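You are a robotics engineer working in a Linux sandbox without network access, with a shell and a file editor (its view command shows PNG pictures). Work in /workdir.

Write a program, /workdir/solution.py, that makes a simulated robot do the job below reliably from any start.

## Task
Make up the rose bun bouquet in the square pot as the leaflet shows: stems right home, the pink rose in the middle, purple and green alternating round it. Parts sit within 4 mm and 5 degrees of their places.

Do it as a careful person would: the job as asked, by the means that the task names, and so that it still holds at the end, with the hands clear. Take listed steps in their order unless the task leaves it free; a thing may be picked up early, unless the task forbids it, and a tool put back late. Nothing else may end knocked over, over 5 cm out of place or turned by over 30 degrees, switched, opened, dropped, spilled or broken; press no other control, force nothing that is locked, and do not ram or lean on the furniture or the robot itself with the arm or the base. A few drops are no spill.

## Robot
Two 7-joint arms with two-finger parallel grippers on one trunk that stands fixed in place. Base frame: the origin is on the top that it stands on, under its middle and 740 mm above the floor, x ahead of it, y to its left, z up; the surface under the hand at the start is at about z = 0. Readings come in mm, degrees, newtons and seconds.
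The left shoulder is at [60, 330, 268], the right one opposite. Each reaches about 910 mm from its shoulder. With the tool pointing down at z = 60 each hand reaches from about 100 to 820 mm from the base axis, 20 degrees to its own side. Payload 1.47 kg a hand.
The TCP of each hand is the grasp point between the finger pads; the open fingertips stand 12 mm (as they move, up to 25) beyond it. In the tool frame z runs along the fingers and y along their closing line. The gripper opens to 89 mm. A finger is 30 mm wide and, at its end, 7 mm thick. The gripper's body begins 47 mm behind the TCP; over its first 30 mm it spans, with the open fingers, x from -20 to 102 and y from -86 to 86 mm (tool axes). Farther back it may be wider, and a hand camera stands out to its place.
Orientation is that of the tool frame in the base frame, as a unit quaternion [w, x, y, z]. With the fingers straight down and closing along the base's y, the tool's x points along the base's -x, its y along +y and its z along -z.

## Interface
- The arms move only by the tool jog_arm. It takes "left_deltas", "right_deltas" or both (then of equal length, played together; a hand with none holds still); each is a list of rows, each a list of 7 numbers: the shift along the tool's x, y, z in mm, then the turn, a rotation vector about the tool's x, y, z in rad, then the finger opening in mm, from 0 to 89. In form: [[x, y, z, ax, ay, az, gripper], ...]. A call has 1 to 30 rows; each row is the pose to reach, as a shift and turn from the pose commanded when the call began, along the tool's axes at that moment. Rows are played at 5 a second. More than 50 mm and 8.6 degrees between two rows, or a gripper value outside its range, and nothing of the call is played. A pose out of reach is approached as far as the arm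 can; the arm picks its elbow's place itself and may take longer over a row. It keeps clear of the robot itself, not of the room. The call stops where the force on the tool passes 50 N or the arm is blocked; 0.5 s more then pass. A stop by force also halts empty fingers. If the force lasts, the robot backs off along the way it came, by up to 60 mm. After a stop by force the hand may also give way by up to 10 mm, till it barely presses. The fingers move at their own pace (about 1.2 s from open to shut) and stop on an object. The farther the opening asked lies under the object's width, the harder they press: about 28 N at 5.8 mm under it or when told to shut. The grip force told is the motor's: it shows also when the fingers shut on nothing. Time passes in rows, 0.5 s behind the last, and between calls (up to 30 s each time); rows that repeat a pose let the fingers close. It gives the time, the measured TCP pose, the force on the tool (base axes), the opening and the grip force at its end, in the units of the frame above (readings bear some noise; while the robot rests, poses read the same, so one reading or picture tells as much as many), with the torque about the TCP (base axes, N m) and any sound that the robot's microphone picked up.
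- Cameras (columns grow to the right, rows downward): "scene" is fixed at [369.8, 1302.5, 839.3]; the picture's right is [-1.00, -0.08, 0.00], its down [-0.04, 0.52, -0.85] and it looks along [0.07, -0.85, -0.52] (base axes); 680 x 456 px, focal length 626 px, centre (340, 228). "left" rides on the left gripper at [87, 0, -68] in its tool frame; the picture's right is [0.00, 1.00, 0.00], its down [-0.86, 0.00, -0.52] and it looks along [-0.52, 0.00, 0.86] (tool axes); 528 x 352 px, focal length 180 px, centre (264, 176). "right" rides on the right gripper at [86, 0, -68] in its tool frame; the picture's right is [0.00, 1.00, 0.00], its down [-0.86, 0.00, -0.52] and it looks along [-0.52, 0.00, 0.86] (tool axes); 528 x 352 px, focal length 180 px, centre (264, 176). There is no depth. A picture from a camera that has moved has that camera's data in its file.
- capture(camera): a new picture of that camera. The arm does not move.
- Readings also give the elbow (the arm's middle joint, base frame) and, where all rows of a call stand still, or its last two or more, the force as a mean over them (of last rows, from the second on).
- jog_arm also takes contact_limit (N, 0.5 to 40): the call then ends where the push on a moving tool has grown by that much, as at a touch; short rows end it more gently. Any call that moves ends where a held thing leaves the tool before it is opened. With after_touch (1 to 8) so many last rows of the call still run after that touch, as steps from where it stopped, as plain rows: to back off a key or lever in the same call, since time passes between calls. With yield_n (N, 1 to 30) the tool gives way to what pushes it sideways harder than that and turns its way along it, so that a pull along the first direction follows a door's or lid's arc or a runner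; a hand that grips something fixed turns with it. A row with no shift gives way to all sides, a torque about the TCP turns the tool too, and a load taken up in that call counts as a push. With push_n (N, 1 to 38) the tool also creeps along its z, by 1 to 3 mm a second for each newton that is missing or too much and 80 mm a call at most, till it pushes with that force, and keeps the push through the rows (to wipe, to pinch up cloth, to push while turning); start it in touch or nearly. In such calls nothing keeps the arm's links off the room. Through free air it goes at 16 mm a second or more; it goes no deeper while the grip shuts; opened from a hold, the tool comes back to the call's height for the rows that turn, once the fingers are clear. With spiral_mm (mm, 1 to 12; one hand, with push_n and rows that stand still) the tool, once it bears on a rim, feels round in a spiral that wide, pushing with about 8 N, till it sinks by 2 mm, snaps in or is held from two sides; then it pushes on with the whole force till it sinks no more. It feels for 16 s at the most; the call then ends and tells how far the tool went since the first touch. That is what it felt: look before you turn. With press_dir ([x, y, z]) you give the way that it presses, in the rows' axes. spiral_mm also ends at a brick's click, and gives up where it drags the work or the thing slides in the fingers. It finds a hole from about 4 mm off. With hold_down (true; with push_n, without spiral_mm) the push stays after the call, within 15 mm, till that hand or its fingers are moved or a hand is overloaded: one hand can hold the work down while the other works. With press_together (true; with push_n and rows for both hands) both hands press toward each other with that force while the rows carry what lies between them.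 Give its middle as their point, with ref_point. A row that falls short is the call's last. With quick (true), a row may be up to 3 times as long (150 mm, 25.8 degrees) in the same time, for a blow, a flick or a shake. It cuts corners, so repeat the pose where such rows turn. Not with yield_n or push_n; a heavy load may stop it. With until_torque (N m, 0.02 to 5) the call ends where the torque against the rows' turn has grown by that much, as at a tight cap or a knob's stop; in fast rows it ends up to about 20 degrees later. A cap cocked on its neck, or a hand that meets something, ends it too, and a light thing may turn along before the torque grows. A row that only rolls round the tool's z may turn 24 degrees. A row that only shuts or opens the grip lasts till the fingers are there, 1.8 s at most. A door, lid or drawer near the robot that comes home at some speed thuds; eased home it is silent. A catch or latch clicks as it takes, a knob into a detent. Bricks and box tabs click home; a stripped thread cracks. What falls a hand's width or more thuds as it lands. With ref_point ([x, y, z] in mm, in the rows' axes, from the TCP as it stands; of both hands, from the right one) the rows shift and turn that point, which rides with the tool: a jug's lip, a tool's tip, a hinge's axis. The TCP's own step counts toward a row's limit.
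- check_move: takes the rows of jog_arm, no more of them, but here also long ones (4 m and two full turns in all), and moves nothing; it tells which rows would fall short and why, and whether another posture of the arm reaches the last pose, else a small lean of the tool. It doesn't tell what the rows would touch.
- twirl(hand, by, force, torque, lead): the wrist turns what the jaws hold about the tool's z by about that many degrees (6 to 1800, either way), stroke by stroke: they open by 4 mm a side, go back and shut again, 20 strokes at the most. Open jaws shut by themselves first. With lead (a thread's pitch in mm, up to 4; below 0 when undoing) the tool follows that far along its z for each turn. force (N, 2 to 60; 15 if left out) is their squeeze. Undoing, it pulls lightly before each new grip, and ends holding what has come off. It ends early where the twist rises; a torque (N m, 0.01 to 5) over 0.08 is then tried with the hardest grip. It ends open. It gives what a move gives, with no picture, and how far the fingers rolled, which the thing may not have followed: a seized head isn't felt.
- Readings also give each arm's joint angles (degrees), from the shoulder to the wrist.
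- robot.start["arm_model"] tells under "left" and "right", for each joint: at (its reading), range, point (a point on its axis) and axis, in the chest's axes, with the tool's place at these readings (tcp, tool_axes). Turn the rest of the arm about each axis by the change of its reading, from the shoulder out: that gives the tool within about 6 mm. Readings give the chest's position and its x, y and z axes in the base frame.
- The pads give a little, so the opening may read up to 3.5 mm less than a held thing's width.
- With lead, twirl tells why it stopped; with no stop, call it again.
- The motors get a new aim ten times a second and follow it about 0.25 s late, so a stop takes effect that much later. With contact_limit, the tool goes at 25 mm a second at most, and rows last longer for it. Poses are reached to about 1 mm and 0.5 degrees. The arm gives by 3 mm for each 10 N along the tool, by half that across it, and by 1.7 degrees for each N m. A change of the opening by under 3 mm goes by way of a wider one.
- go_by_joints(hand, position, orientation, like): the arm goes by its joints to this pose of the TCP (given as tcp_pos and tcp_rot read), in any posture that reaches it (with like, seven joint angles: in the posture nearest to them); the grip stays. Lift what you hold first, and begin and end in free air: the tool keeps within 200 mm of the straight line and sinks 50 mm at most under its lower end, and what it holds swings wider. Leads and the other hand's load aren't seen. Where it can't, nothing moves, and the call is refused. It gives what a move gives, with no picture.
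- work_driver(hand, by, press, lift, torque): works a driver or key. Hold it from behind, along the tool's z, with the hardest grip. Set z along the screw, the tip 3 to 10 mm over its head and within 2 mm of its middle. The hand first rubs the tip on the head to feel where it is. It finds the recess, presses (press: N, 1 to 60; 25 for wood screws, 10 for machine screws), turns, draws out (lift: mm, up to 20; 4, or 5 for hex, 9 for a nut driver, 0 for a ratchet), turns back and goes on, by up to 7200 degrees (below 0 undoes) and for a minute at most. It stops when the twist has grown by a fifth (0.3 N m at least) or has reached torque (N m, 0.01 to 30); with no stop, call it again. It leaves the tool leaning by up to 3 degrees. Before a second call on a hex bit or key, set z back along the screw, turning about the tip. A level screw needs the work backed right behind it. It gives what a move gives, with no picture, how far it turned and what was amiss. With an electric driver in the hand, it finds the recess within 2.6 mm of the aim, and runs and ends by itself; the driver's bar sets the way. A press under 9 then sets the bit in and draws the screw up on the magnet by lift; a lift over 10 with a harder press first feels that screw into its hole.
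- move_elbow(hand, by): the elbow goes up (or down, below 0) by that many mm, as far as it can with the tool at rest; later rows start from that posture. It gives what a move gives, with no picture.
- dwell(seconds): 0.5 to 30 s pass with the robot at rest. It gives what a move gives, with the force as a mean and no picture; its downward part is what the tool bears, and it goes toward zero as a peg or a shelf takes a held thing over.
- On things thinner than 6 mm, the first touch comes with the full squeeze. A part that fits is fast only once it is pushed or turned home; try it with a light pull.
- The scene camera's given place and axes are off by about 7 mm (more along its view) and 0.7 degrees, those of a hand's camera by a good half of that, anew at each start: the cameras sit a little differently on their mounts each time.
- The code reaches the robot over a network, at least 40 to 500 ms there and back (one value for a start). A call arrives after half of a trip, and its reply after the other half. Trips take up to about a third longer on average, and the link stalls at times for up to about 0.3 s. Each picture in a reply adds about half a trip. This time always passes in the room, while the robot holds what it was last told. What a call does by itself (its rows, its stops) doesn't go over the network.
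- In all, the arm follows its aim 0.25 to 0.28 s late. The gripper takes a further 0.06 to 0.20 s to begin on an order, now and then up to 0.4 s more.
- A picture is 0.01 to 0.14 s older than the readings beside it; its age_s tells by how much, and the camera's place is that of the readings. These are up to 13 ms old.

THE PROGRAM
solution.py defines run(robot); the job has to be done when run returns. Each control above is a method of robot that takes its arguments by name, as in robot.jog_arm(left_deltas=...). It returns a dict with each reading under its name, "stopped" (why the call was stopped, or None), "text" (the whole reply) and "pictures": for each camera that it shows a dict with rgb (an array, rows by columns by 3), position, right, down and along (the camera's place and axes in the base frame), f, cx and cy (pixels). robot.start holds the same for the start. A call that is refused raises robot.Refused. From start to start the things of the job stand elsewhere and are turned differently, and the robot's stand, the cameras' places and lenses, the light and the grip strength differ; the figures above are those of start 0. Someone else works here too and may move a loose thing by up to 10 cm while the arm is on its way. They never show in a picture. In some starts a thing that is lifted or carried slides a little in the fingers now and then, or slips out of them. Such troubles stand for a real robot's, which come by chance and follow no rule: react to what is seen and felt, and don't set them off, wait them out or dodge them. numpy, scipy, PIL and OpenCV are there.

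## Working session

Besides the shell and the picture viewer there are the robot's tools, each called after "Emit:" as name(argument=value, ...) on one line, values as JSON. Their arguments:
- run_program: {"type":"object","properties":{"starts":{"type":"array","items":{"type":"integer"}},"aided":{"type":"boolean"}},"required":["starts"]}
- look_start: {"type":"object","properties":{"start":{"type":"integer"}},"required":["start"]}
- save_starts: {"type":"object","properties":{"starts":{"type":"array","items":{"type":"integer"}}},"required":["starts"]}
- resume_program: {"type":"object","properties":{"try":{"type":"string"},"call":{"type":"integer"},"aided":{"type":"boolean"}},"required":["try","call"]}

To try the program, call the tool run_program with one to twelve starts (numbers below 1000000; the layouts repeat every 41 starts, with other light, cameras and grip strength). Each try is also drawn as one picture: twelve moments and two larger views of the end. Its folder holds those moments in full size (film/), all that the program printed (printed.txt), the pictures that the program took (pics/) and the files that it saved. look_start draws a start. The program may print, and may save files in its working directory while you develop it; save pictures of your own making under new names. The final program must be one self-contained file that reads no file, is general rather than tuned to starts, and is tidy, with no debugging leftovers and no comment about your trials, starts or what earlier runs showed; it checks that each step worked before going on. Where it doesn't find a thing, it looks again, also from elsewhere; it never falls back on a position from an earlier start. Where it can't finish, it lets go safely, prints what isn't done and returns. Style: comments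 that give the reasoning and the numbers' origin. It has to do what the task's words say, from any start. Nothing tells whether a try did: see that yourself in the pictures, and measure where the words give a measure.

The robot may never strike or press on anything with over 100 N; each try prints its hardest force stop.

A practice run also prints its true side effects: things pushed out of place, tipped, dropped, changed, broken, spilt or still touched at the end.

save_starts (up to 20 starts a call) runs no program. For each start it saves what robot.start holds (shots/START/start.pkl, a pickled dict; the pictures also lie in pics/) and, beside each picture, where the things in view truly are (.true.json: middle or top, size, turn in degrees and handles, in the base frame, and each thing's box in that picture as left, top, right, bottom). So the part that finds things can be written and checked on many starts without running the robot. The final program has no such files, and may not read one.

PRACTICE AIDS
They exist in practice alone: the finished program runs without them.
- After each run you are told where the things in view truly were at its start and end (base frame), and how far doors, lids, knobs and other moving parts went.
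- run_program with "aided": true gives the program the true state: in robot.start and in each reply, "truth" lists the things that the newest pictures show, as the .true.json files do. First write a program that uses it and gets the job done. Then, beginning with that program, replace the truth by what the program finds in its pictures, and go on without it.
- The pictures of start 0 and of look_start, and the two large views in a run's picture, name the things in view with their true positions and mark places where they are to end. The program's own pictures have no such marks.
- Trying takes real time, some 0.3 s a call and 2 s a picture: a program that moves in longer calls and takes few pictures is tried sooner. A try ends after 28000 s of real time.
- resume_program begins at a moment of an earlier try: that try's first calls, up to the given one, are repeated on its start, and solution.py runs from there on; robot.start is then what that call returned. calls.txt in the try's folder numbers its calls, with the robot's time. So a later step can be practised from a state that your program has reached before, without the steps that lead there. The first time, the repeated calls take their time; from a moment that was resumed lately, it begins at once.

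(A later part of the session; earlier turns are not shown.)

```bash
cd /workdir && cat src/j_room.py src/g_stock.py
```

```text
# ------------------------------------------------------------------ looking

class Room:
    """What is known of the surroundings, and the looking that finds it out."""

    def __init__(self, robot):
        self.hands = [Hand(robot, name, self) for name in HANDS]
        self.hands[0].other, self.hands[1].other = self.hands[::-1]
        self.feet = np.array([hand.arm.foot for hand in self.hands])
        self.rng = np.random.default_rng(0)
        self.corners, self.walls, self.stock, self.views = None, [], None, []

    def solids(self, *but):
        # Till they are found, things may stand anywhere; the tallest, a plant, is 250 mm high.
        things = self.stock.solids(*but) if self.stock else [Blanket(300, self.feet)]
        return [TABLE] + MAST + self.walls + things

    def survey(self):
        """Find all things from high up; where one is missing, look from more places."""
        first = self.stock is None
        for hand in self.hands:
            self.rise(hand)
        self.views = self.first_look() if first else []
        for more in (10 if first else 14, 8, 8):
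            self.stock = None
            self.look_round(more)
            if first:
                calibrate(self.views)
                self.corners, self.walls = find_table(self.views, self.feet)
            self.stock = Stock(self.views, self.corners, self.feet)
            if not self.stock.missing():
                return

    def rise(self, hand):
        """Bring the empty hand up over everything, straight up as far as that way is free."""
        T = shifted(hand.T, np.outer(np.arange(0, max(400 - hand.T[2, 3], 1), 15), UP))
        q, free = hand.arm.track(T, np.tile(hand.q, (len(T), 1)))
        if self.stock:
            gap = np.minimum(*hand.clearances(q, hand.balls(), hand.obstacles()))
            free &= gap > min(gap[0] - 2, 10)
        steps = np.cumprod(free).sum()
        if steps > 1:
            hand.line(T[steps - 1], 30)
        if self.stock and hand.T[2, 3] < 350:
            self.make_way(hand, [])
        hand.grip(OPEN)

    def first_look(self):
        """Turn each wrist round: that shows the table and the walls, with the arms still."""
        views = []
        for hand in self.hands:
            for roll in np.radians([135, 45, -45, -135]) * (1 if hand.q[6] > 0 else -1):
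                with suppress(Hitch):
                    hand.go(np.r_[hand.q[:6], roll])
                    views.append(hand.look())
        self.corners, self.walls = find_table(views, self.feet)
        return views

    def high_postures(self, hand, spots):
        """Poses and postures high over the spots. The fingers point down, and where it is far, outward."""
        n = len(spots)
        out = unit(spots - hand.arm.foot) * 0.7 * ramp(dist(spots, hand.arm.foot), 550, 750)[:, None]
        T = pose(spots + UP * self.rng.uniform(355, 420, (n, 1)),
                 frame(out - UP, heading(self.rng.uniform(0, 2 * np.pi, n))))
        T = T[hand.arm.in_reach(T)]
        index, q = hand.arm.postures(T, 1)
        # An arm that has turned past the mast, or past a wall, may not find its way back.
        ahead = np.abs(q[:, 0]) < 105 * DEG
        return T[index[ahead]], q[ahead]

    def look_round(self, more):
        """Add views from high up, each where it shows most of what has been seen least."""
        cells = plan_grid(self.corners.min(0), self.corners.max(0), 50).reshape(-1, 3)
        cells = cells[on_table(self.corners, cells, 10) & (dist(cells[:, None], self.feet).min(1) < 900)]

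        def worth(view, points):
            return view.sees(points) * np.minimum(1, (520 / dist(points, view.eye)) ** 4)

        stations = {}
        for hand in self.hands:
            view = hand.blank_view()
            T, q = self.high_postures(hand, self.rng.choice(cells, 300))
            stations[hand] = q, np.array([worth(view, carry(view.tool @ back, cells)) for back in inverse(T)])
        for _ in range(more):
            cover = sum((worth(view, cells) for view in self.views), np.zeros(len(cells)))
            # Each camera needs seven views or so to be calibrated.
            gain = {hand: shows @ np.exp(-cover / 1.5) / (1 + hand.cost(q) / 3)
                    * (1 + (sum(view.camera is hand.camera for view in self.views) < 7))
                    for hand, (q, shows) in stations.items()}
            for hand in sorted(self.hands, key=lambda hand: -gain[hand].max()):
                k = hand.go_to_best(stations[hand][0], -gain[hand])
                if k is not None:
                    self.views.append(hand.look())
                    stations[hand][1][k] = 0
                    break

    def make_way(self, hand, places):
        """Take this arm up, and out of the way that the other needs to work at the places."""
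        shoulder = hand.other.arm.foot + 450 * UP
        lanes = [np.linspace(place + 350 * UP, end, 8) for place in places for end in (place, shoulder)]
        lanes = [Balls(np.c_[lane, np.zeros(len(lane))]) for lane in lanes]

        def crowding(q):
            balls = np.array([hand.shape(posture) for posture in q])
            return (330 - clearance(balls[:, 8:], lanes, 330)) / 30

        n = 150
        spots = hand.arm.foot + heading(self.rng.uniform(0, 2 * np.pi, n)) * self.rng.uniform(300, 480, (n, 1))
        q = self.high_postures(hand, spots)[1]
        cost = crowding(q) + hand.cost(q)
        if hand.T[2, 3] < 350 or crowding([hand.q])[0] > 1.5:
            hand.go_to_best(q, cost)

    def free_hand(self, part):
        """The hand that is best placed to look at the part; the other makes way for it."""
        hand = min(self.hands, key=lambda hand: dist(hand.T[:3, 3], part.centre)
                   + 3 * max(dist(hand.arm.foot, part.centre) - 650, 0))
        self.make_way(hand.other, [part.centre])
        return hand

    def view_of(self, hand, part, earlier=()):
        """A close picture in which the part is in plain sight, from another side than the earlier ones."""
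        n, marks, view = 500, carry(part.T, part.marks), hand.blank_view()
        aim = marks.mean(0)
        R = frame(-UP + self.rng.normal(0, 0.4, (n, 3)) * (1, 1, 0), heading(self.rng.uniform(0, 2 * np.pi, n)))
        # The part is to appear in the middle of the picture's upper half, which the fingers leave free.
        ray = np.c_[self.rng.uniform(-0.6, 0.6, n), self.rng.uniform(-0.55, 0, n), np.ones(n)]
        far = self.rng.uniform(170, 330, n)
        T = pose(aim - (R @ carry(CAMERA, unit(ray) * far[:, None])[..., None])[..., 0], R)
        keep = hand.arm.in_reach(T) & (clearance(carry_balls(T, hand.balls()), hand.obstacles()) > 27)
        index, q = hand.arm.postures(T[keep], 1)
        T, far = T[keep][index], far[keep][index]
        eyes = carry(T, CAMERA[:3, 3])
        rays = marks[:, None] + unit(eyes[:, None] - marks)[:, :, None] * np.geomspace(8, 160, 8)[:, None]
        rays = np.concatenate([rays, 0 * rays[..., :1]], 3).reshape(-1, 8, 4)
        seen = (clearance(rays, self.solids(part, hand.part), 1) > 0).reshape(-1, len(marks))
        seen &= view.sees(carry(view.tool @ inverse(T), marks))
        cost = 8 * (1 - seen.mean(1)) + far / 80 + 0.5 * hand.cost(q) + 0.1 * np.abs(q - hand.q).sum(1)
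        if isinstance(part, Pot):  # at a slant it is seen against the glare on the wood, or other white things
            cost += 15 * np.maximum(angle_between(eyes - aim, UP) - 25 * DEG, 0)
        for other in earlier:
            cost += 4 * np.maximum(1 - angle_between(eyes - aim, other.eye - aim) / (55 * DEG), 0)
        if hand.go_to_best(q, cost) is None:
            raise Hitch(f"the {hand.name} hand cannot get a look at the {part.name}")
        return hand.look()

    def two_views(self, hand, part, earlier=()):
        """The earlier close pictures of a part, and two more."""
        views = list(earlier)
        for _ in range(2):
            views.append(self.view_of(hand, part, views))
        return views

    def seek(self, part, views):
        """Fit a part to close pictures. From afar its direction may have been misjudged, so others are tried."""
        stock = self.stock
        standing = isinstance(part, (Pot, Holder)) and part.tilt < 2 * DEG
        result = stock.fit(part, views, SLIDING if standing else ANY_WAY)
        if isinstance(part, Stem) and part.seat is None and result.share < 0.75:
            guesses = [result.T] + stalk_guesses(views, carry(part.T, 106 * UP), STEM_LENGTH,
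                                                 stock.pieces(part), stock.rack)
            return max((stock.fit(part, views, ANY_WAY, T=T) for T in guesses), key=lambda r: r.seen * r.share)
        if isinstance(part, Rose) and len(views) > 2:
            turned = np.vstack([[np.eye(4)], Rose.tumbles]) @ pose(-part.middle * UP)
            others = (stock.fit(part, views, ANY_WAY, reaches=(5, 3, 2), T=T)
                      for T in pose(part.moved_to(result.T).centre) @ turned)
            return max([result, *others], key=lambda r: r.share + stock.rose_credit(part.moved_to(r.T), views))
        return result

    def measure(self, part, views):
        """Correct a part's pose from close pictures."""
        result = self.seek(part, views)
        if result.share < GOOD_SHARE + 0.1 * part.roughness:
            self.stock.keep_off(part)
            raise Trouble(f"the {part.name} is not where it was")
        self.stock.put_at(part, result.T)

    def study(self, hand, part):
        """Measure a part's pose, and those of its loose neighbours, from close pictures."""
        views = self.two_views(hand, part)
        result = self.seek(part, views)
        in_doubt = abs(result.share - GOOD_SHARE) < 0.15
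        if isinstance(part, Rose):
            # One that stands upright in the open shows nine tenths of its outline, and has a credit of 0.3.
            in_doubt = (part.tilt > 35 * DEG or result.share < 0.87
                        or self.stock.rose_credit(part.moved_to(result.T), views) < 0.22)
        if in_doubt:
            with suppress(Hitch):
                views = self.two_views(hand, part, views)
        self.measure(part, views)
        for other in self.stock.parts:
            if other not in (part, hand.part) and other.seat is None and dist(other.centre, part.centre) < 130:
                result = self.stock.fit(other, views, SLIDING)
                if result.share > 0.6 and result.seen > 130:
                    self.stock.put_at(other, result.T)

    def has_moved(self, part, view):
        """Whether one picture shows that the part has left its place; None if it shows too little of it.

        The bouquet moves as one, so any of its smooth parts that is seen in place vouches for it.
        """
        witnesses = [part] if part.seat is None else [
            other for other in self.stock.parts if other.seat is not None and not other.roughness]
        moved = None
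        for witness in witnesses:
            result = self.stock.fit(witness, [view], SLIDING)
            if result.seen >= 40:
                # One picture alone may be 2.5 mm off, and twice that along its line of sight.
                shift, sight = witness.moved_to(result.T).centre - witness.centre, unit(witness.centre - view.eye)
                shift = dist(shift, shift @ sight * sight / 2)
                moved = bool(result.share < GOOD_SHARE or shift > 4 + witness.roughness)
                if not moved:
                    break
        return moved

# ------------------------------------------------------------------ what is where

# How far a part may be expected to shift and turn from where it is thought to be: along the base's
# axes if it stands in the room, along the tool's if it is held.
ANY_WAY = (6, 6, 6, 0.2, 0.2, 0.2)
SLIDING = (6, 6, 0.3, 0.005, 0.005, 0.15)
IN_FINGERS = (8, 0.7, 8, 0.05, 0.3, 0.05)
# A part that is where it is thought to be has over half its outline on edges; by chance, a third is.
GOOD_SHARE = 0.45
# A search through many poses finds some that fit the twine or the plant half round, so it asks for more.
FOUND_SHARE = 0.53
TABLE = Convex([UP], [0])
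KIT = {"pot": 1, "holder": 1, "stem": 4, "green rose": 2, "purple rose": 2, "pink rose": 1}


def near(views, part):
    """The nearest views of the part; from further off, a rod is less than two pixels wide."""
    showing = (view for view in views if view.sees(carry(part.T, part.marks)).mean() > 0.3)
    return sorted(showing, key=lambda view: dist(view.eye, part.centre))[:8]


class Stock:
    """The things on the table, as a set of views shows them."""

    def __init__(self, views, corners, feet):
        self.corners, self.parts = corners, []
        leaflet, rack = next(rectangles(views, LEAFLET_LOOK, 360, corners)), find_rack(views, corners)
        self.board = next(rectangles(views, BOARD_LOOK, 180, corners))
        self.rack = Box(rack @ pose(20 * UP), np.add(RACK_HALF, (2, 1, 0)))
        self.fixtures = [leaflet_solid(leaflet, 8), Box(self.board @ pose(4 * UP), BOARD_HALF), self.rack]
        cells, (stem_green, *rose_colours) = colour_cells(views, COLOURS, corners, self.rack)
        cups = [densest(views, "stem", p) for p in self.unexplained(blobs(cells, stem_green)[:20])]
        if not self.find_bouquet(views, cups + [densest(views, "pink", p) for p in blobs(cells, rose_colours[2])[:3]]):
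            self.find_holder(views, cups)
            for T in islice(rectangles(views, POT_LOOK, 90, corners), 6):
                if self.adopt(views, [Pot(T)], SLIDING):
                    break
        self.collect(views, "stem", blobs(cells, stem_green)[:30],
                     lambda p: [Stem(T) for T in stalk_guesses(views, p, STEM_LENGTH, self.pieces(), self.rack)], 0.62)
        for colour, volume in zip(ROSE_COLOURS, rose_colours):
            self.collect(views, colour + " rose", blobs(cells, volume)[:6],
                         lambda p: [Rose(pose(densest(views, colour, p) - Rose.middle * UP), colour)], 0.8)
        cells = cells[colour_cells(views, ["stem"], corners, self.rack, self.pieces())[1][0] > 0.5]
        # What is seen from one side only is smeared along the line of sight; nothing stands where a shoulder sweeps.
        shoulders = [Cylinder(pose(foot), 185, 450, 160) for foot in feet]
        self.fixtures += clutter(cells[gaps_at(cells, self.solids() + shoulders) > 15])

    def named(self, name):
        return [part for part in self.parts if part.name == name]

    def missing(self):
        return [name for name, count in KIT.items() if len(self.named(name)) < count]

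    @property
    def holder(self):
        return next(iter(self.named("holder")), None)

    @property
    def begun(self):
        return bool(self.holder) and self.holder.seat is not None

    def taken(self, seat):
        """The part that is fitted there (a pose in the holder's frame), or None."""
        return next((part for part in self.parts if part.seat is not None
                     and dist(part.seat[:3, 3], seat[:3, 3]) < 10), None)

    def solids(self, *but):
        return self.fixtures + [solid for part in self.parts if part not in but for solid in part.solids()]

    def pieces(self, *but):
        return [piece for part in self.parts if part not in but for piece in part.pieces()]

    def over_board(self, points):
        """How far within the board's edge the points lie, seen from above."""
        return (BOARD_HALF[:2] - np.abs(carry(inverse(self.board), points)[..., :2])).min(-1)

    def fit(self, part, views, slack, axes=np.eye(3), reaches=(10, 6, 3, 2, 2), T=None, held=False):
        """Fit a part to the views, starting from where it is thought to be, or else from T."""
        alike = [piece for other in self.parts if other is not part and other.colour == part.colour
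                 for piece in other.pieces()]
        if part.roughness:
            # A rose is nearly round, and its outline says little about how it is turned.
            slack = np.minimum(slack, (9, 9, 9, 0.03, 0.03, 0.03))
        start = part if T is None else part.moved_to(T)
        return fit(views, start, slack, axes, reaches, alike, [] if held else self.solids(part))

    def rose_credit(self, rose, views):
        """What speaks for a rose's pose besides its outline, in the units of a fit's share.

        It rests on what is under it, and shows its creases where its crown is: they darken about a fifth of that.
        """
        def creases(points, unseen):
            points = carry(rose.T, points)
            dark = [value for view in views for value in sample(view.like("dot"), view.project(
                points[view.sees(points) & (angle_between(view.eye - points, points - rose.centre) < 60 * DEG)]))]
            return min(np.mean(dark), 0.2) if len(dark) >= 15 else unseen

        height = rose.pieces()[0][:, 2].min() - self.floor_under(rose)
        resting = 0.015 * (10 - min(abs(height), 10)) if height < 20 else 0.15
        return resting + creases(rose.crown, 0.08) - creases(rose.smooth, 0)

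    def best_fit(self, guesses, views, slack, reaches):
        """The guess that fits the views best, moved to its fitted pose; None if none fits well.

        The likelier guesses come first, and a later one has to be clearly better.
        """
        best, found = FOUND_SHARE, None
        for part in guesses:
            result = self.fit(part, near(views, part), slack, reaches=reaches)
            # Only what stands in the rack's holes can be partly inside it.
            sunk = clearance(carry_balls(result.T, part.balls)[None], [TABLE] + self.fixtures[1:3])[0] < -5
            if result.share > best and result.seen > 70 and not (sunk and result.T[2, 2] < 0.98):
                best, found = result.share + 0.02, part.moved_to(result.T)
                found.share = result.share
        return found

    def adopt(self, views, guesses, slack):
        found = self.best_fit(guesses, views, slack, (4, 3, 2, 2))
        if found:
            self.parts.append(found)
        return found

    def unexplained(self, points):
        """Those of the points that belong to nothing in stock, as it grows."""
        return (p for p in points if gaps_at(p[None], self.fixtures[:1])[0] > 0 and
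                gaps_at(p[None], [s for part in self.parts for s in part.solids()])[0] > 4)

    def find_holder(self, views, cups):
        """It stands on the table; failing that, it lies or leans anyhow."""
        upright = [pose([*cup[:2], 0]) for cup in cups if abs(cup[2] - HOLDER_TOP + 9) < 15]
        if not self.adopt(views, [Holder(turned_by_leaves(views, T)) for T in upright], SLIDING):
            self.adopt(views, [Holder(turned_by_leaves(views, T)) for cup in cups
                               for T in stalk_guesses(views, cup, HOLDER_TOP, [], self.rack)], ANY_WAY)

    def find_bouquet(self, views, tops):
        """Whether the holder stands in the pot under one of these points; if so, note all that is fitted."""
        best, found = FOUND_SHARE, []
        for top in (top for top in tops if abs(top[2] - POT_FLOOR - HOLDER_TOP) < 22):
            T = turned_by_leaves(views, pose([*top[:2], POT_FLOOR]))
            # The stems' cups, halfway between the leaves, may have been taken for leaves.
            for T in (T, T @ pose(R=turn(45 * DEG * UP))):
                self.assemble(views, T)
                result = self.fit(self.holder, near(views, self.holder), SLIDING, reaches=(4, 3, 2, 2))
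                if result.share > best and result.seen > 70:
                    self.put_at(self.holder, result.T)
                    self.assemble(views, self.holder.T)
                    best, found = result.share, self.parts
        self.parts = found
        return bool(found)

    def assemble(self, views, T):
        """Take stock of a bouquet with its holder at T: which sockets have stems, and which cups roses."""
        def add(part, seat):
            self.parts.append(part)
            self.seat(part, seat)

        self.parts, rose_seats = [], [ON_TOP]
        add(Holder(T), np.eye(4))
        add(Pot(None), inverse(IN_POT))
        for seat in STEM_SEATS:
            # Where no cup is, the leaves behind still colour that place in up to half of the views.
            cup = carry(T @ seat, ring(16, STEM_LENGTH - 7, 8))
            if np.sum(votes(views, COLOURS, cup)[:-1], 0).mean() > 0.66:
                add(Stem(None), seat)
                rose_seats.append(seat @ IN_CUP)
        for seat in rose_seats:
            likeness = np.mean(votes(views, ROSE_COLOURS, carry(T @ seat, ring(8, 24, 6)))[:-1], 1)
            if likeness.max() > 0.5:
                add(Rose(None, ROSE_COLOURS[likeness.argmax()]), seat)

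    def collect(self, views, name, places, guesses, sure):
        """Find the parts of that name at the places, where guesses(place) tells how one might lie.

        Some other thing of their colour may fit passably, so the search goes on till enough of them
        have a sure share, and the best are kept.
        """
        for place in self.unexplained(places):
            if sum(part.share > sure for part in self.named(name)) < KIT[name]:
                self.adopt(views, guesses(place), ANY_WAY)
        for part in sorted(self.named(name), key=lambda part: -part.share)[KIT[name]:]:
            self.parts.remove(part)

    def ready(self, part):
        """Whether it can be taken as it is to go into its place; a rose must stand flat for that.

        A rose's base is 36 mm across; with its middle just off the board, it leans on the edge.
        """
        return not isinstance(part, Rose) or (part.tilt < 20 * DEG and not -24 < self.over_board(part.centre) < 4)

    def floor_under(self, part):
        return 2 * BOARD_HALF[2] * (self.over_board(part.centre) > 0)

    def free_spots(self, part, room):
        """Places on the table or the board with that much room round them, the roomiest first."""
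        spots = plan_grid(self.corners.min(0), self.corners.max(0), 25).reshape(-1, 3)
        on_board = (self.over_board(spots) > 30) & isinstance(part, Rose)
        spots[on_board, 2] = 2 * BOARD_HALF[2]
        solids = MAST + [solid for solid in self.solids(part) if solid is not self.fixtures[1]]
        gap = np.min([gaps_at(spots + z * UP, solids, 160) for z in (20, 80)], 0)
        gap = np.where(on_board, gap, np.minimum(gap, -self.over_board(spots)))
        order = np.argsort(-gap - 200 * on_board)
        return spots[order[(gap[order] > room) & on_table(self.corners, spots[order], 100)]]

    def seat(self, part, seat):
        """Note that the part is fitted, with that pose in the holder's frame."""
        part.seat, part.T = seat, self.holder.T @ seat

    def unseat(self, part, T):
        """Note that the part is loose again, and with it whatever sits on it."""
        if isinstance(part, Holder):
            loose = self.parts
        else:
            loose = [part, self.taken(part.seat @ IN_CUP) if isinstance(part, Stem) else None]
        for other in filter(None, loose):
            other.seat = None
        part.T = T

    def keep_off(self, part):
        """Someone has moved the part: till it is found, it may be anywhere within 100 mm."""
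        height = HOLDER_TOP + 80 if part.seat is not None else carry(part.T, part.marks)[:, 2].max()
        self.fixtures.append(Cylinder(pose(part.centre * [1, 1, 0]), 0, height, 170))

    def put_at(self, part, T):
        """Note a part's pose; the holder takes along what is fitted to it."""
        part.T = T
        if isinstance(part, Stem):
            part.T = pose(T[:3, 3], frame(T[:3, 2]))
        if isinstance(part, (Pot, Holder)) and part.tilt < 2 * DEG:
            floor = POT_FLOOR * (T[2, 3] > POT_FLOOR / 2)
            if abs(T[2, 3] - floor) < 2:
                part.T = pose([*part.centre[:2], floor], frame(UP, T[:3, 0]))
        if isinstance(part, Rose) and part.seat is None and self.ready(part):
            floor = self.floor_under(part)
            if abs(T[2, 3] - floor) < 7:
                part.T = pose([*part.centre[:2], floor])
        if isinstance(part, Holder):
            for other in self.parts:
                if other.seat is not None:
                    self.seat(other, other.seat)
```

```bash
cd /workdir && cat src/a_head.py src/c_parts.py
```

```text
"""Make up the rose bun bouquet: holder into the pot, four stems, four roses, the pink rose.

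Lengths are in mm, angles in radians, places in the base frame unless a comment says otherwise.
"""
from collections import namedtuple
from contextlib import suppress
from itertools import islice, product

import cv2
import numpy as np
from scipy import ndimage
from scipy.optimize import least_squares
from scipy.sparse.csgraph import connected_components
from scipy.spatial import cKDTree
from scipy.spatial.transform import Rotation

HANDS = ("left", "right")
UP = np.array([0.0, 0.0, 1.0])
DEG = np.pi / 180


class Trouble(Exception):
    """A step did not work out, and things may no longer be where they were: look round anew."""


class Hitch(Trouble):
    """A step did not work out, but all is still where it is thought to be: try it another way."""


# ------------------------------------------------------------------ geometry

def unit(v):
    v = np.asarray(v, float)
    return v / np.maximum(np.linalg.norm(v, axis=-1, keepdims=True), 1e-9)


def dist(a, b):
    return np.linalg.norm(np.asarray(a) - b, axis=-1)


def angle_between(a, b):
    return np.arccos(np.clip((unit(a) * unit(b)).sum(-1), -1, 1))


def heading(angle):
    angle = np.asarray(angle, float)
    return np.stack([np.cos(angle), np.sin(angle), 0 * angle], -1)


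def turn(vector):
    """Rotation matrix (or a stack of them) from a rotation vector."""
    return Rotation.from_rotvec(vector).as_matrix()


def turn_of(R):
    return Rotation.from_matrix(R).as_rotvec()


def frame(z, x_hint=None):
    """Axes with the given z, and x as near to the hint as may be."""
    z = unit(z)
    if x_hint is None:
        x_hint = np.where(np.abs(z[..., 2:]) > 0.9, [1.0, 0, 0], UP)
    x = unit(x_hint - z * (z * x_hint).sum(-1, keepdims=True))
    z = np.broadcast_to(z, x.shape)
    return np.stack([x, np.cross(z, x), z], -1)


def pose(p=(0, 0, 0), R=np.eye(3)):
    """4 x 4 pose (or a stack of them)."""
    p, R = np.asarray(p, float), np.asarray(R, float)
    T = np.zeros(np.broadcast_shapes(p.shape[:-1], R.shape[:-2]) + (4, 4))
    T[..., :3, :3], T[..., :3, 3], T[..., 3, 3] = R, p, 1
    return T


def inverse(T):
    R = np.swapaxes(T[..., :3, :3], -1, -2)
    return pose(-(R @ T[..., :3, 3:])[..., 0], R)


def carry(T, points):
    """Points given in the frame T, in the frame that T is given in."""
    points = np.asarray(points, float)
    if points.ndim == 1:
        return T[..., :3, :3] @ points + T[..., :3, 3]
    return points @ np.swapaxes(T[..., :3, :3], -1, -2) + T[..., None, :3, 3]


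def shifted(T, by):
    return pose(T[..., :3, 3] + by, T[..., :3, :3])


def ring(radius, z, n=48):
    return heading(np.arange(n) * 2 * np.pi / n) * radius + z * UP


def lathe(*profile):
    """Points on a convex body of revolution, from (z, radius) pairs."""
    return np.vstack([ring(r, z, 48 if r > 6 else 16) for z, r in profile])


def square(half_x, half_y, z, corner=0.0):
    """Points round a rectangle with rounded corners."""
    arc = heading(np.linspace(0, np.pi / 2, 5))[:, :2] * corner + [half_x - corner, half_y - corner]
    xy = np.vstack([arc * s for s in ((1, 1), (-1, 1), (-1, -1), (1, -1))])
    return np.c_[xy, np.full(len(xy), z)]


def chain(a, b, n, radius):
    """n balls (x, y, z, radius) from a to b."""
    return np.c_[np.linspace(a, b, n), np.full(n, radius)]


def carry_balls(T, balls):
    centres = carry(T, balls[:, :3])
    return np.concatenate([centres, np.broadcast_to(balls[:, 3:], centres.shape[:-1] + (1,))], -1)


# ------------------------------------------------------------------ the parts
# Sizes are measured by fitting outlines to calibrated pictures. Each part's frame has its origin
# in the middle of its lower end and z along its axis.

QUARTERS = pose(R=turn(np.outer(np.radians([0, 90, 180, 270]), UP)))
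POT_TOP, POT_FLOOR = 87.0, 46.0
RACK_HALF, BOARD_HALF, LEAFLET_HALF = (160, 35, 20), (115, 85, 4), (210, 96.5, 132.5)
RACK_PITCH, LEAFLET_LEAN = 83.5, 27 * DEG
STEM_LENGTH, HOLDER_TOP, CUP_DEPTH = 115.0, 162.5, 13.0

# The sockets' mouths: they lean out toward the corners of the holder's plate.
SOCKET_TILT, SOCKET_DEPTH = 22.5 * DEG, 31.0
SOCKETS = (QUARTERS @ pose(R=turn(45 * DEG * UP)) @ pose([31.1, 0, 43.8], turn([0, SOCKET_TILT, 0])))
STEM_SEATS = SOCKETS @ pose(-SOCKET_DEPTH * UP)
IN_CUP, ON_TOP = pose((STEM_LENGTH - CUP_DEPTH) * UP), pose((HOLDER_TOP - CUP_DEPTH) * UP)
IN_POT = pose(POT_FLOOR * UP)

# A leaf's middle line and half width, as (radius, half width, z); one grows toward each side.
LEAF = np.array([(12, 1, 10), (21.5, 6, 47.8), (29.2, 10.7, 65.6), (41.7, 16.6, 85),
                 (53.1, 16.9, 92.8), (65.9, 10.9, 95.2), (76.5, 2, 92.2)])


def cup_shape(rim):
    return lathe((rim, 26.3), (rim - 13.3, 25), (rim - 22.7, 7))


def cup_bulk(rim):
    """Cylinders (z0, z1, radius) round a cup; the fingers measure it as 54.6 mm across."""
    return [(rim - 14, rim, 27.3), (rim - 19, rim, 20), (rim - 27, rim, 10)]


def cup_balls(rim):
    return np.vstack([np.c_[ring(21, rim - 6.5, 16), np.full(16, 7)], [(0, 0, rim - 12, 14)]])


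def spins(step):
    return pose(R=turn(np.outer(np.radians(np.arange(0, 360, step)), UP)))


def finger_tip(width):
    """How far the tips stand beyond the TCP: the fingers swing on links 55 mm long."""
    return np.sqrt(55 ** 2 - (width / 2 - 9) ** 2) - 30.0


# T: the tool's pose in the part's frame; exact: whether the camera then sees the part's lower end
# and what it goes into, as is needed to fit it. The other grasps only serve to lay a part out anew.
Grasp = namedtuple("Grasp", "T width past cost exact")


def grasp(lean, height, past, width, cost, exact, spin=0.0, roll=0.0):
    """A way to hold a part.

    The tool leans from the part's axis by so many degrees (above 0: with its camera toward the
    part's lower end), aims at the axis at that height, and its fingertips reach so far past it.
    It is turned round the part's axis by spin, and round its own by roll.
    """
    R = turn(spin * DEG * UP) @ turn([0, lean * DEG, 0]) @ np.diag([1.0, -1, -1]) @ turn(roll * DEG * UP)
    return Grasp(pose(height * UP + (past - finger_tip(width)) * R[:, 2], R), width, past, cost, exact)


def varied(held, rng):
    """A grasp a little beside that one: the pads are 30 mm wide, and 4 mm past the middle still holds."""
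    aim = pose((finger_tip(held.width) - held.past) * UP)
    tilt = pose(R=turn(rng.uniform(-1, 1, 3) * np.radians([5, 12, 10])))
    shift = pose([rng.uniform(-8, 8), 0, -rng.uniform() * max(held.past - 4, 0)])
    return held._replace(T=held.T @ aim @ tilt @ shift @ inverse(aim), cost=held.cost + 2, exact=False)


class Part:
    """A loose thing. shape: convex pieces as cameras see it; bulk and balls: as arms avoid it.

    symmetry: the turns that leave it the same; depth: how far it goes into what takes it up;
    entry: how long its straight way there is; squeeze: how far under its width the fingers are sent;
    push: the force (N) that takes it home; spare: from how far over its place it will drop home;
    rests: the poses in which it can be laid down.
    """
    roughness = 0.0  # mm by which the real outline strays from the shape's
    heavy = False  # whether its weight swings it round in the fingers when they tilt by some 30 degrees
    symmetry = spins(10)
    squeeze = 20.0  # the full grip
    push, spare = 6.0, 0.0
    rests = [pose()]

    def __init__(self, T, colour=None):
        self.T, self.colour = T, colour or self.colour
        self.seat = None  # once it is fitted, its pose in the holder's frame
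        self.checked = False  # whether it has been seen to sit there
        self.share = 1.0  # how much of its outline was seen when it was found

    def moved_to(self, T):
        return type(self)(T, self.colour)

    @property
    def centre(self):
        return carry(self.T, self.middle * UP)

    @property
    def tilt(self):
        return angle_between(self.T[:3, 2], UP)

    def pieces(self):
        return [carry(self.T, piece) for piece in self.shape]

    def solids(self):
        return [Cylinder(self.T, *sizes) for sizes in self.bulk]


class Pot(Part):
    name, colour, middle = "pot", "white", 50.0
    shape = [np.vstack([square(44.2, 44.2, 0, 7.5), square(50.1, 50.1, 86, 7.5)])]
    balls = np.array([(0, 0, 44, 44.0)])
    marks = np.vstack([ring(60, POT_TOP, 8), ring(50, 0, 4)])
    symmetry = QUARTERS
    # It is wider than the fingers open, so they pinch the middle of a wall, which leans out by 4 degrees.
    grasps = [held._replace(T=pose([0, 48, 70], turn([-4 * DEG, 0, 0])) @ held.T)
              for held in (grasp(0, 0, 0, 3, 0, False), grasp(0, 0, 0, 3, 0, False, roll=180))]

    def solids(self):
        return [Box(self.T @ pose(UP * POT_TOP / 2), (50, 50, POT_TOP / 2))]


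class Stem(Part):
    name, colour, middle = "stem", "stem", 100.0
    shape = [cup_shape(STEM_LENGTH), lathe((92.3, 7), (83.7, 3.35)),
             lathe((0, 2), (3, 3.35), (90, 3.35))]
    bulk = cup_bulk(STEM_LENGTH) + [(0, 90, 3.3)]
    balls = np.vstack([cup_balls(STEM_LENGTH), chain(3 * UP, 87 * UP, 13, 3.3)])
    marks = np.vstack([ring(24, STEM_LENGTH, 5), np.outer([10, 40, 70], UP)])
    depth, entry, push = SOCKET_DEPTH, 110.0, 12.0
    # Loose, it lies on its tip and on the rim of its cup.
    rests = [pose([-57, 0, 2.8], turn([0, 77.7 * DEG, 0]))]
    # Across the cup where possible; by the rod when the cup is hemmed in or lies face down; and where
    # both lie against something, by the top of the cup, between its rim and its back.
    grasps = ([grasp(lean, 108.5, 11, 53, abs(lean - 30) / 40, True) for lean in (0, 15, 25, 35, 45, 58)]
              + [grasp(lean, 108.5, 11, 53, 0.5, False) for lean in (78, 100, -60, -78, -100, -120)]
              + [grasp(lean, height, past, 7, cost, False) for lean in (62, 78, 98, -62, -78, -98)
                 for height, past, cost in ((55, 7, 1.5), (66, 4, 2), (30, 4, 2.5)) if height < 60 or abs(lean) > 70]
              + [grasp(lean, 50, 5, 7, 2, False) for lean in (-115, -135, -150)]
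              + [grasp(78, 102.4, -17, 15.5, 2.5, False, roll=roll) for roll in (90, -90)])


class Holder(Part):
    name, colour, middle = "holder", "stem", 95.0
    leaves = [carry(T, np.vstack([LEAF[i:i + 2], LEAF[i:i + 2] * [1, -1, 1]]))
              for T in QUARTERS for i in range(len(LEAF) - 1)]
    shape = [cup_shape(HOLDER_TOP), lathe((12, 4.2), (142, 4.2)),
             np.vstack([square(41.8, 41.8, 2.2, 6), square(41.8, 41.8, 11.7, 6)])] + leaves
    bulk = cup_bulk(HOLDER_TOP) + [(0, 140, 4.2), (0, 47, 39)]
    leaf_points = np.vstack([carry(T, p * [1, side, 1]) for T in QUARTERS for side in (-0.85, 0, 0.85)
                             for p in (LEAF[1:], (LEAF[1:] + LEAF[:-1]) / 2)])
    leaf_balls = np.c_[leaf_points, np.full(len(leaf_points), 4)]
    balls = np.vstack([cup_balls(HOLDER_TOP), chain(25 * UP, 135 * UP, 8, 6), leaf_balls[::3]]
                      + [carry_balls(T, chain((36, -36, 6), (36, 24, 6), 6, 6)) for T in QUARTERS])
    marks = np.vstack([ring(24, HOLDER_TOP, 4), ring(66, 96, 4)])
    symmetry, depth, entry, heavy = QUARTERS, POT_TOP - POT_FLOOR, 80.0, True
    # The cup has twelve flats, one toward each leaf.
    grasps = [grasp(lean, HOLDER_TOP - 6.5, 11, 53, abs(lean) / 10, abs(lean) < 45, spin)
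              for lean in (0, 20, -20, 40, 65) for spin in (0, 30, 60)]

    def solids(self):
        return super().solids() + [Box(self.T @ pose(6 * UP), (42, 42, 6)),
                                   Balls(carry_balls(self.T, self.leaf_balls))]


class Rose(Part):
    middle, roughness = 19.0, 1.5
    shape = [lathe((0, 18.4), (6, 19.8), (17, 20.9), (26, 19.7), (37, 12.8), (41.3, 7.5))]
    bulk = [(0, 30, 23.5), (0, 41, 16)]
    balls = np.vstack([np.c_[ring(13, 8, 8), np.full(8, 8)], [(0, 0, 22, 22)]])
    marks = np.vstack([ring(18, 20, 5), 40 * UP])
    depth, entry = CUP_DEPTH, 70.0
    # Where the hand cannot stand it quite upright, it is let go on the edge of its base and rights itself.
    # A hand turns it by a quarter turn at the most, so from its head it goes onto its side first.
    rests = [pose(), pose(5.7 * UP, turn([0, 18 * DEG, 0])), pose([-19, 0, 24], turn([0, 95 * DEG, 0]))]
    # Fallen over, it lies on its side or on its upper petals, or stands on its head.
    tumbles = np.vstack([spins(15) @ pose(R=turn([0, tilt * DEG, 0])) for tilt in (75, 115)]
                        + [pose(R=turn([0, np.pi, 0]))[None]])
    # Dark creases run between the petals of its crown; its base and the petal round that are smooth.
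    crown = np.vstack([ring(4, 40, 8), ring(8, 39, 12), ring(12, 36, 16)])
    smooth = np.vstack([ring(5, 0, 6), ring(12, 0, 12), ring(19.5, 5, 16), ring(20.5, 11, 16)])
    squeeze = 4.5  # 11 to 18 N: enough for a bun, and gentle on it
    # It is widest 25 mm up and is lost if it slides down that far, so the fingertips reach as low as
    # the rim of its cup lets them. If it slides up instead, they meet that rim first.
    spare = 8.0
    grasps = ([grasp(lean, 13.5 + abs(lean) / 6.5, 0, 46.8, abs(lean) / 12, True) for lean in (0, 14, -14, 26, -26)]
              + [grasp(lean, 24, 8, 46.8, 3, False) for lean in (42, -42, 58, -58, -72)]
              + [grasp(lean, 22, 4, 46.8, 3, False) for lean in (128, -145)]
              # Where it lies hemmed in, any way across it will do to get it out.
              + [grasp(90, 20, 8, 42 if abs(roll) == 90 else 46.8, 8, False, roll=roll)
                 for roll in (0, 45, 90, 135, 180, -135, -90, -45)])

    @property
    def name(self):
        return self.colour + " rose"


def leaflet_solid(T, margin):
    """An A3 card that leans back on its foot; it faces the frame's -y."""
    half_x, half_y, top = np.multiply(LEAFLET_HALF, (1, 1, 2))
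    face = np.array([0, -np.cos(LEAFLET_LEAN), np.sin(LEAFLET_LEAN)])
    normals = np.array([face, (1, 0, 0), (-1, 0, 0), (0, 1, 0), (0, -1, 0), UP]) @ T[:3, :3].T
    offsets = np.array([-half_y * face[1], half_x + 12, half_x + 12, half_y, half_y, top]) + margin
    box = Box(T @ pose(UP * top / 2), np.add(LEAFLET_HALF, margin + 12))
    return Convex(normals, offsets + normals @ T[:3, 3], np.array([box.low, box.high]))
```

```bash
cd /workdir && grep -v '  pic' runs/025_start44/trace.txt | cut -c1-200 | head -120; cat runs/025_start44/printed.txt | head -40
```

```text
[57]     fit holder 3 S 0.08/415 moved [-5.7  2.4  0. ] 1.5 err [419.6 368.4  -0.3] tilt 0.0/0
[57] survey -> 18 views, walls 2, missing [] hol[213. 478.  95.] pot[212. 240.  50.] ste[435. 400. 107.] ste[432. 319. 107.] ste[638. 623.  25.] ste[642. 366.  24.] gre[449.  40.  25.] gre[88.  0. 18.
[57] inspect 
[57] slide_pot 
[62]     fit pot 2 S 0.88/488 moved [ 0.2 -0.9  0. ] 0.1 err [-0.4 -0.1 -0.4] tilt 0.1/0
[62]     fit pot 2 S 0.88/488 moved [ 0.2 -0.9  0. ] 0.1 err [-0.4 -0.1 -0.4] tilt 0.1/0
[65]     fit pot 1 S 0.63/186 moved [-0.2 -0.2  0.1] 0.1 err [-0.6 -0.3 -0.4] tilt 0.1/0
[66]    jog_arm left [253.1, 209.2, 93.9] F [0.2, 0.0, -1.0] w 25.4 0.0 
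[67]     fit pot 1 S 0.42/254 moved [-0.1 -0.2  0.1] 1.6 err [-0.5 -0.3 -0.4] tilt 0.0/0
[69] PRINT Setback: the pot has shifted.
[69] inspect 
[69] slide_pot 
[73]     fit pot 2 S 0.92/419 moved [-0.1  0.4 -0.1] 0.2 err [-0.4  0.3 -0.6] tilt 0.1/0
[73]     fit pot 2 S 0.92/419 moved [-0.1  0.4 -0.1] 0.2 err [-0.4  0.3 -0.6] tilt 0.1/0
[76]     fit pot 1 S 0.88/185 moved [0.6 0.1 0.2] 0.1 err [ 0.1  0.4 -0.3] tilt 0.1/0
[77]    jog_arm left [252.8, 209.1, 94.6] F [-0.2, 0.3, 0.2] w 25.0 0.0 
[78]     fit pot 1 S 0.68/249 moved [ 0.2 -0.1  0.3] 0.4 err [-0.3  0.2 -0.2] tilt 0.2/0
[80]    jog_arm left [278.7, 183.5, 94.6] F [-3.9, 4.4, 1.0] w 5.3 27.0 
[82] plan_transfer -> holder [212.8 478.3  95. ] cost 6.7 left 20/53 open 71 direct 1.1s
[87]     fit pot 2 S 0.42/485 moved [-0.  -0.3 -0.2] 0.3 err [ 30.7 -68.8  -0.2] tilt 0.4/0
[91]     fit pot 4 S 0.24/865 moved [-0.  -0.4 -0.2] 0.3 err [ 30.7 -68.8  -0.2] tilt 0.3/0
[91] PRINT Setback: the pot is not where it was.
[123] survey -> 14 views, walls 2, missing [] hol[213. 478.  95.] pot[208. 283.  50.] ste[435. 400. 107.] ste[431. 319. 107.] ste[639. 623.  24.] ste[642. 366.  24.] gre[87.  0. 18.] gre[449.  41.  24
[123] inspect 
[123] slide_pot 
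[123] plan_transfer -> holder [212.8 478.2  94.9] cost 10.3 left 20/53 open 71 direct 1.0s
[129]     fit pot 2 S 0.76/462 moved [ 0.4 -0.4 -0.2] 0.3 err [ 0.4  0.6 -0.6] tilt 0.2/0
[129]     fit pot 2 S 0.76/462 moved [ 0.4 -0.4 -0.2] 0.3 err [ 0.4  0.6 -0.6] tilt 0.2/0
[134]     fit holder 2 S 0.91/795 moved [ 0.3 -0.1  0.2] 0.1 err [ 0.1  0.2 -0.2] tilt 0.1/0
[134]     fit holder 2 S 0.91/795 moved [ 0.3 -0.1  0.2] 0.1 err [ 0.1  0.2 -0.2] tilt 0.1/0
[134] plan_transfer -> holder [213.1 478.2  95. ] cost 12.3 left 20/53 open 71 direct 2.5s
[134] pick 
[137]     fit holder 1 S 0.93/298 moved [-0.  -0.1 -0. ] 0.2 err [ 0.1  0.1 -0.3] tilt 0.2/0
[138]    jog_arm left [215.7, 479.9, 166.9] F [0.6, 0.1, 0.3] w 71.1 0.0 
[139]     fit holder 1 S 0.89/483 moved [ 0.  -0.3  0.2] 0.2 err [ 0.1 -0.1 -0.1] tilt 0.2/0
[142]     fit holder 1 H 0.94/484 moved [-0.1 -0.3  0.7] 0.1 err [0.1 0.4 0.3] tilt 0.2/0
[142] fit 
[144]     fit holder 1 H 0.92/498 moved [ 0.8 -0.3 -0. ] 0.8 err [0.6 0.7 0.3] tilt 0.7/1
[144]     fit pot 1 S 0.95/84 moved [0.6 0.5 0. ] 0.1 err [ 1.   1.  -0.5] tilt 0.0/0
[144] insert 
[146]    jog_arm left [212.4, 282.8, 264.4] F [-0.5, -0.1, -0.8] w 53.0 27.5 
[147]     fit holder 1 H 0.89/496 moved [-0.3  0.1 -0.1] 0.4 err [ 0.4 -0.   0.4] tilt 0.4/0
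[147]     fit pot 1 S 0.92/96 moved [ 0.3 -0.1  0. ] 0.1 err [ 0.7  0.4 -0.5] tilt 0.0/0
[149]    jog_arm left [211.7, 282.1, 212.9] F [-0.6, 0.2, 0.6] w 53.0 28.5 ['stopped in row 18 (left hand): touch']
[151] inspect 
[155]     fit holder 2 S 0.93/474 moved [-0.1  0.5  0.2] 0.3 err [ 0.3  0.1 -0.1] tilt 0.1/0
[155]     fit holder 2 A 0.93/475 moved [0.1 0.  0.3] 0.2 err [0.4 0.2 0. ] tilt 0.2/0
[155] plan_transfer -> stem [431.2 319.2 107.2] cost 4.9 left 35/53 open 71 direct 3.3s
[160]     fit stem 2 A 0.92/227 moved [ 0.2 -0.4  0.9] 1.0 err [ 0.5  0.  -0.4] tilt 1.8/2
[160]     fit stem 2 A 0.92/227 moved [ 0.2 -0.4  0.9] 1.0 err [ 0.5  0.  -0.4] tilt 1.8/2
[160]     fit stem 2 S 0.94/187 moved [-0.1  0.2  0.2] 3.6 err [-0.1  0.1 -1.4] tilt 1.7/1
[160] plan_transfer -> stem [431.4 318.8 108.1] cost 6.9 left 35/53 open 71 direct 0.6s
[160] pick 
[163]     fit stem 1 S 0.93/99 moved [-0.3 -0.3 -0. ] 0.3 err [ 0.2 -0.3 -0.4] tilt 1.8/2
[164]    jog_arm left [431.9, 313.1, 125.9] F [-0.2, 0.8, 1.2] w 70.8 0.1 
[165]     fit stem 1 S 0.92/143 moved [-0.5 -0.6 -0.1] 1.7 err [ 0.1 -0.5 -0.4] tilt 1.9/2
[168]     fit stem 1 H 0.94/200 moved [-0.3 -0.  -0.1] 0.3 err [-0.6 -0.3  0.2] tilt 1.8/2
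[168] fit 
[171]     fit stem 1 H 0.95/214 moved [ 1.   1.8 -0.6] 1.7 err [ 1.1  0.7 -0.3] tilt 23.2/23
[171]     fit holder 1 S 0.97/176 moved [-0.   0.8 -0. ] 0.1 err [ 0.3  0.9 -0.3] tilt 0.1/0
[171] insert 
[173]    jog_arm left [198.5, 365.1, 209.4] F [-0.6, -0.4, 0.4] w 52.9 27.4 
[174]     fit stem 1 H 0.94/156 moved [ 0.2  0.4 -0.1] 0.2 err [ 1.   1.8 -0.4] tilt 22.2/23
[174]     fit holder 1 S 0.76/282 moved [0.4 0.7 0. ] 0.3 err [ 0.8  0.8 -0.3] tilt 0.0/0
[176]    jog_arm left [200.5, 349.6, 168.9] F [-0.7, -0.1, 1.3] w 52.9 28.4 ['stopped in row 15 (left hand): touch']
[177]    jog_arm left [201.5, 350.5, 168.4] F [-0.4, 2.3, 11.7] w 52.9 28.0 
[179] inspect 
[183]     fit holder 2 S 0.96/403 moved [ 0.6 -0.4 -0.1] 0.1 err [-0.1  0.7 -0.4] tilt 0.1/0
[183]     fit stem 2 A 1.00/86 moved [ 1.   0.5 -1.1] 1.0 err [ 1.5  0.1 -0.9] tilt 22.4/22
[183]     fit holder 2 A 0.97/404 moved [-0.  -0.  -0.1] 0.2 err [-0.1  0.7 -0.4] tilt 0.2/0
[183] plan_transfer -> stem [435.2 399.8 107.1] cost 4.8 left 25/53 open 71 direct 2.9s
[188]     fit stem 2 A 0.95/215 moved [ 0.7 -0.5  0.6] 2.1 err [ 0.3 -1.7 -0.8] tilt 0.6/1
[188]     fit stem 2 A 0.95/215 moved [ 0.7 -0.5  0.6] 2.1 err [ 0.3 -1.7 -0.8] tilt 0.6/1
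[188] plan_transfer -> stem [435.9 399.4 107.7] cost 6.8 left 25/53 open 71 direct 1.0s
[188] pick 
[191]     fit stem 1 S 1.00/104 moved [-0.4  0.  -0. ] 0.7 err [-0.2 -1.7 -0.8] tilt 0.4/1
[192]    jog_arm left [436.2, 403.7, 125.7] F [0.4, 0.4, 0.3] w 70.8 0.1 
[193]     fit stem 1 S 0.95/166 moved [-0.7  0.1 -0.2] 1.1 err [-0.6 -1.6 -1. ] tilt 0.4/1
[196]     fit stem 1 H 0.94/203 moved [-0.2  1.  -0. ] 1.4 err [-0.3  0.5 -0.2] tilt 1.1/1
[196] fit 
[198]     fit stem 1 H 0.92/206 moved [ 0.1 -1.2  2.8] 0.7 err [-0.5 -0.3 -0.3] tilt 21.9/22
[198]     fit holder 1 S 0.90/165 moved [ 0.   0.2 -0. ] 0.1 err [-0.1  0.9 -0.3] tilt 0.0/0
[198] insert 
[200]    jog_arm left [224.1, 202.8, 206.0] F [0.9, -0.5, 0.2] w 52.0 27.7 
[201]     fit stem 1 H 0.92/179 moved [ 0.8 -0.4 -0.1] 0.1 err [ 0.1  0.1 -0.3] tilt 23.1/23
[201]     fit holder 1 S 0.69/253 moved [ 0.2 -0.3  0.2] 0.1 err [ 0.1  0.4 -0.1] tilt 0.0/0
[203]    jog_arm left [220.8, 218.6, 165.1] F [0.0, -1.6, 0.4] w 52.0 28.1 ['stopped in row 16 (left hand): touch']
[204]    jog_arm left [221.3, 218.4, 164.7] F [-1.6, -3.2, 12.0] w 52.0 28.1 
[206] inspect 
[210]     fit holder 2 S 0.87/493 moved [-0.7  1.6  0.2] 0.2 err [ 0.2  0.4 -0.1] tilt 0.2/0
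[210]     fit stem 2 A 0.94/110 moved [-0.4 -1.2 -1. ] 1.0 err [ 0.3 -0.2 -0.9] tilt 21.6/22
[210]     fit holder 2 A 0.88/479 moved [ 0.  -0.   0.2] 0.4 err [ 0.2  0.4 -0.1] tilt 0.4/0
[210]     fit stem 2 A 0.98/170 moved [ 0.7  0.3 -0.4] 1.4 err [-0.7  0.9 -0.4] tilt 21.7/22
[210] plan_transfer -> stem [642.3 366.2  24.3] cost 10.4 left -78/53 open 71 relay [ 486.7 -115.2    2.8] 3.7s
[216]     fit stem 2 A 0.99/357 moved [-0.1 -0.4  0.1] 1.3 err [-0.7 -0.   0.1] tilt 77.4/78
[216]     fit stem 2 A 0.99/357 moved [-0.1 -0.4  0.1] 1.3 err [-0.7 -0.   0.1] tilt 77.4/78
[216] plan_transfer -> stem [642.2 365.8  24.4] cost 12.5 left -78/53 open 71 relay [193.3 769.9   2.8] 2.2s
[216] pick 
[219]     fit stem 1 S 0.99/116 moved [0.1 0.1 0. ] 0.1 err [-0.6  0.1  0.1] tilt 77.4/78
[220]    jog_arm left [648.7, 360.6, 37.7] F [0.3, -0.5, 0.8] w 70.5 0.1 
[221]     fit stem 1 S 0.82/146 moved [ 0.1 -0.3  0.2] 0.1 err [-0.5 -0.2  0.3] tilt 77.4/78
[224]     fit stem 1 H 0.74/121 moved [-0.3 -0.2 -2.2] 6.5 err [-1.5  0.6  3.2] tilt 83.9/78
[224] lay_down 
[226]     fit stem 1 H 0.87/107 moved [1.2 0.4 2.6] 6.4 err [0.5 0.4 1.2] tilt 71.9/72
[227]    jog_arm left [269.8, 696.5, 37.7] F [0.0, -1.1, 0.6] w 54.6 27.3 ['stopped in row 27 (left hand): touch']
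[229] inspect 
[229] plan_transfer -> stem [261.3 699.8  24.1] cost 5.2 left 35/53 open 71 direct 1.7s
[234]     fit stem 2 A 0.97/360 moved [-2.6 -2.6  0.4] 3.4 err [-0.2  0.8  0.2] tilt 77.3/78
[234]     fit stem 2 A 0.97/360 moved [-2.6 -2.6  0.4] 3.4 err [-0.2  0.8  0.2] tilt 77.3/78
[234] plan_transfer -> stem [258.8 697.1  24.5] cost 7.1 left 25/53 open 71 direct 0.8s
[234] pick 
[238]     fit stem 1 S 0.97/124 moved [ 0.3 -0.   0. ] 0.1 err [0.2 0.8 0.2] tilt 77.3/78
[239]    jog_arm left [270.6, 684.5, 32.5] F [-0.9, -0.8, -0.5] w 70.9 0.0 
[240]     fit stem 1 S 0.91/199 moved [0.2 0.  0. ] 0.1 err [0.1 0.9 0.2] tilt 77.3/78
[243]     fit stem 1 H 0.90/196 moved [-0.3  0.4  0.1] 0.4 err [-0.6  0.5  0.5] tilt 77.5/78
[243] fit 
[245]     fit stem 1 H 0.94/199 moved [ 0.3  0.4 -0.1] 0.4 err [ 0.5  1.1 -0.7] tilt 22.9/22
[245]     fit holder 1 S 0.96/138 moved [ 0.2 -0.1 -0. ] 0.1 err [ 0.4  0.3 -0.3] tilt 0.1/0
[245] insert 
[247]    jog_arm left [290.4, 298.8, 211.6] F [0.2, 0.2, -0.5] w 54.6 27.9 
[69] Setback: the pot has shifted.
[91] Setback: the pot is not where it was.
[263] Setback: there is no way to get a stem into its place.
[267] Setback: there is no way to get a stem into its place.
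[271] Setback: there is no way to get a stem into its place.
[328] Setback: there is no way to get a stem into its place.
[332] Setback: there is no way to get a stem into its place.
[336] Setback: there is no way to get a stem into its place.
[386] Setback: there is no way to get a stem into its place.
[392] Setback: there is no way to get a stem into its place.
[396] Setback: there is no way to get a stem into its place.
[450] Setback: there is no way to get a stem into its place.
[454] Setback: there is no way to get a stem into its place.
[458] Setback: there is no way to get a stem into its place.
[462] Not done: 1 x stem, 2 x green rose, 2 x purple rose, 1 x pink rose.
cpu 101
```

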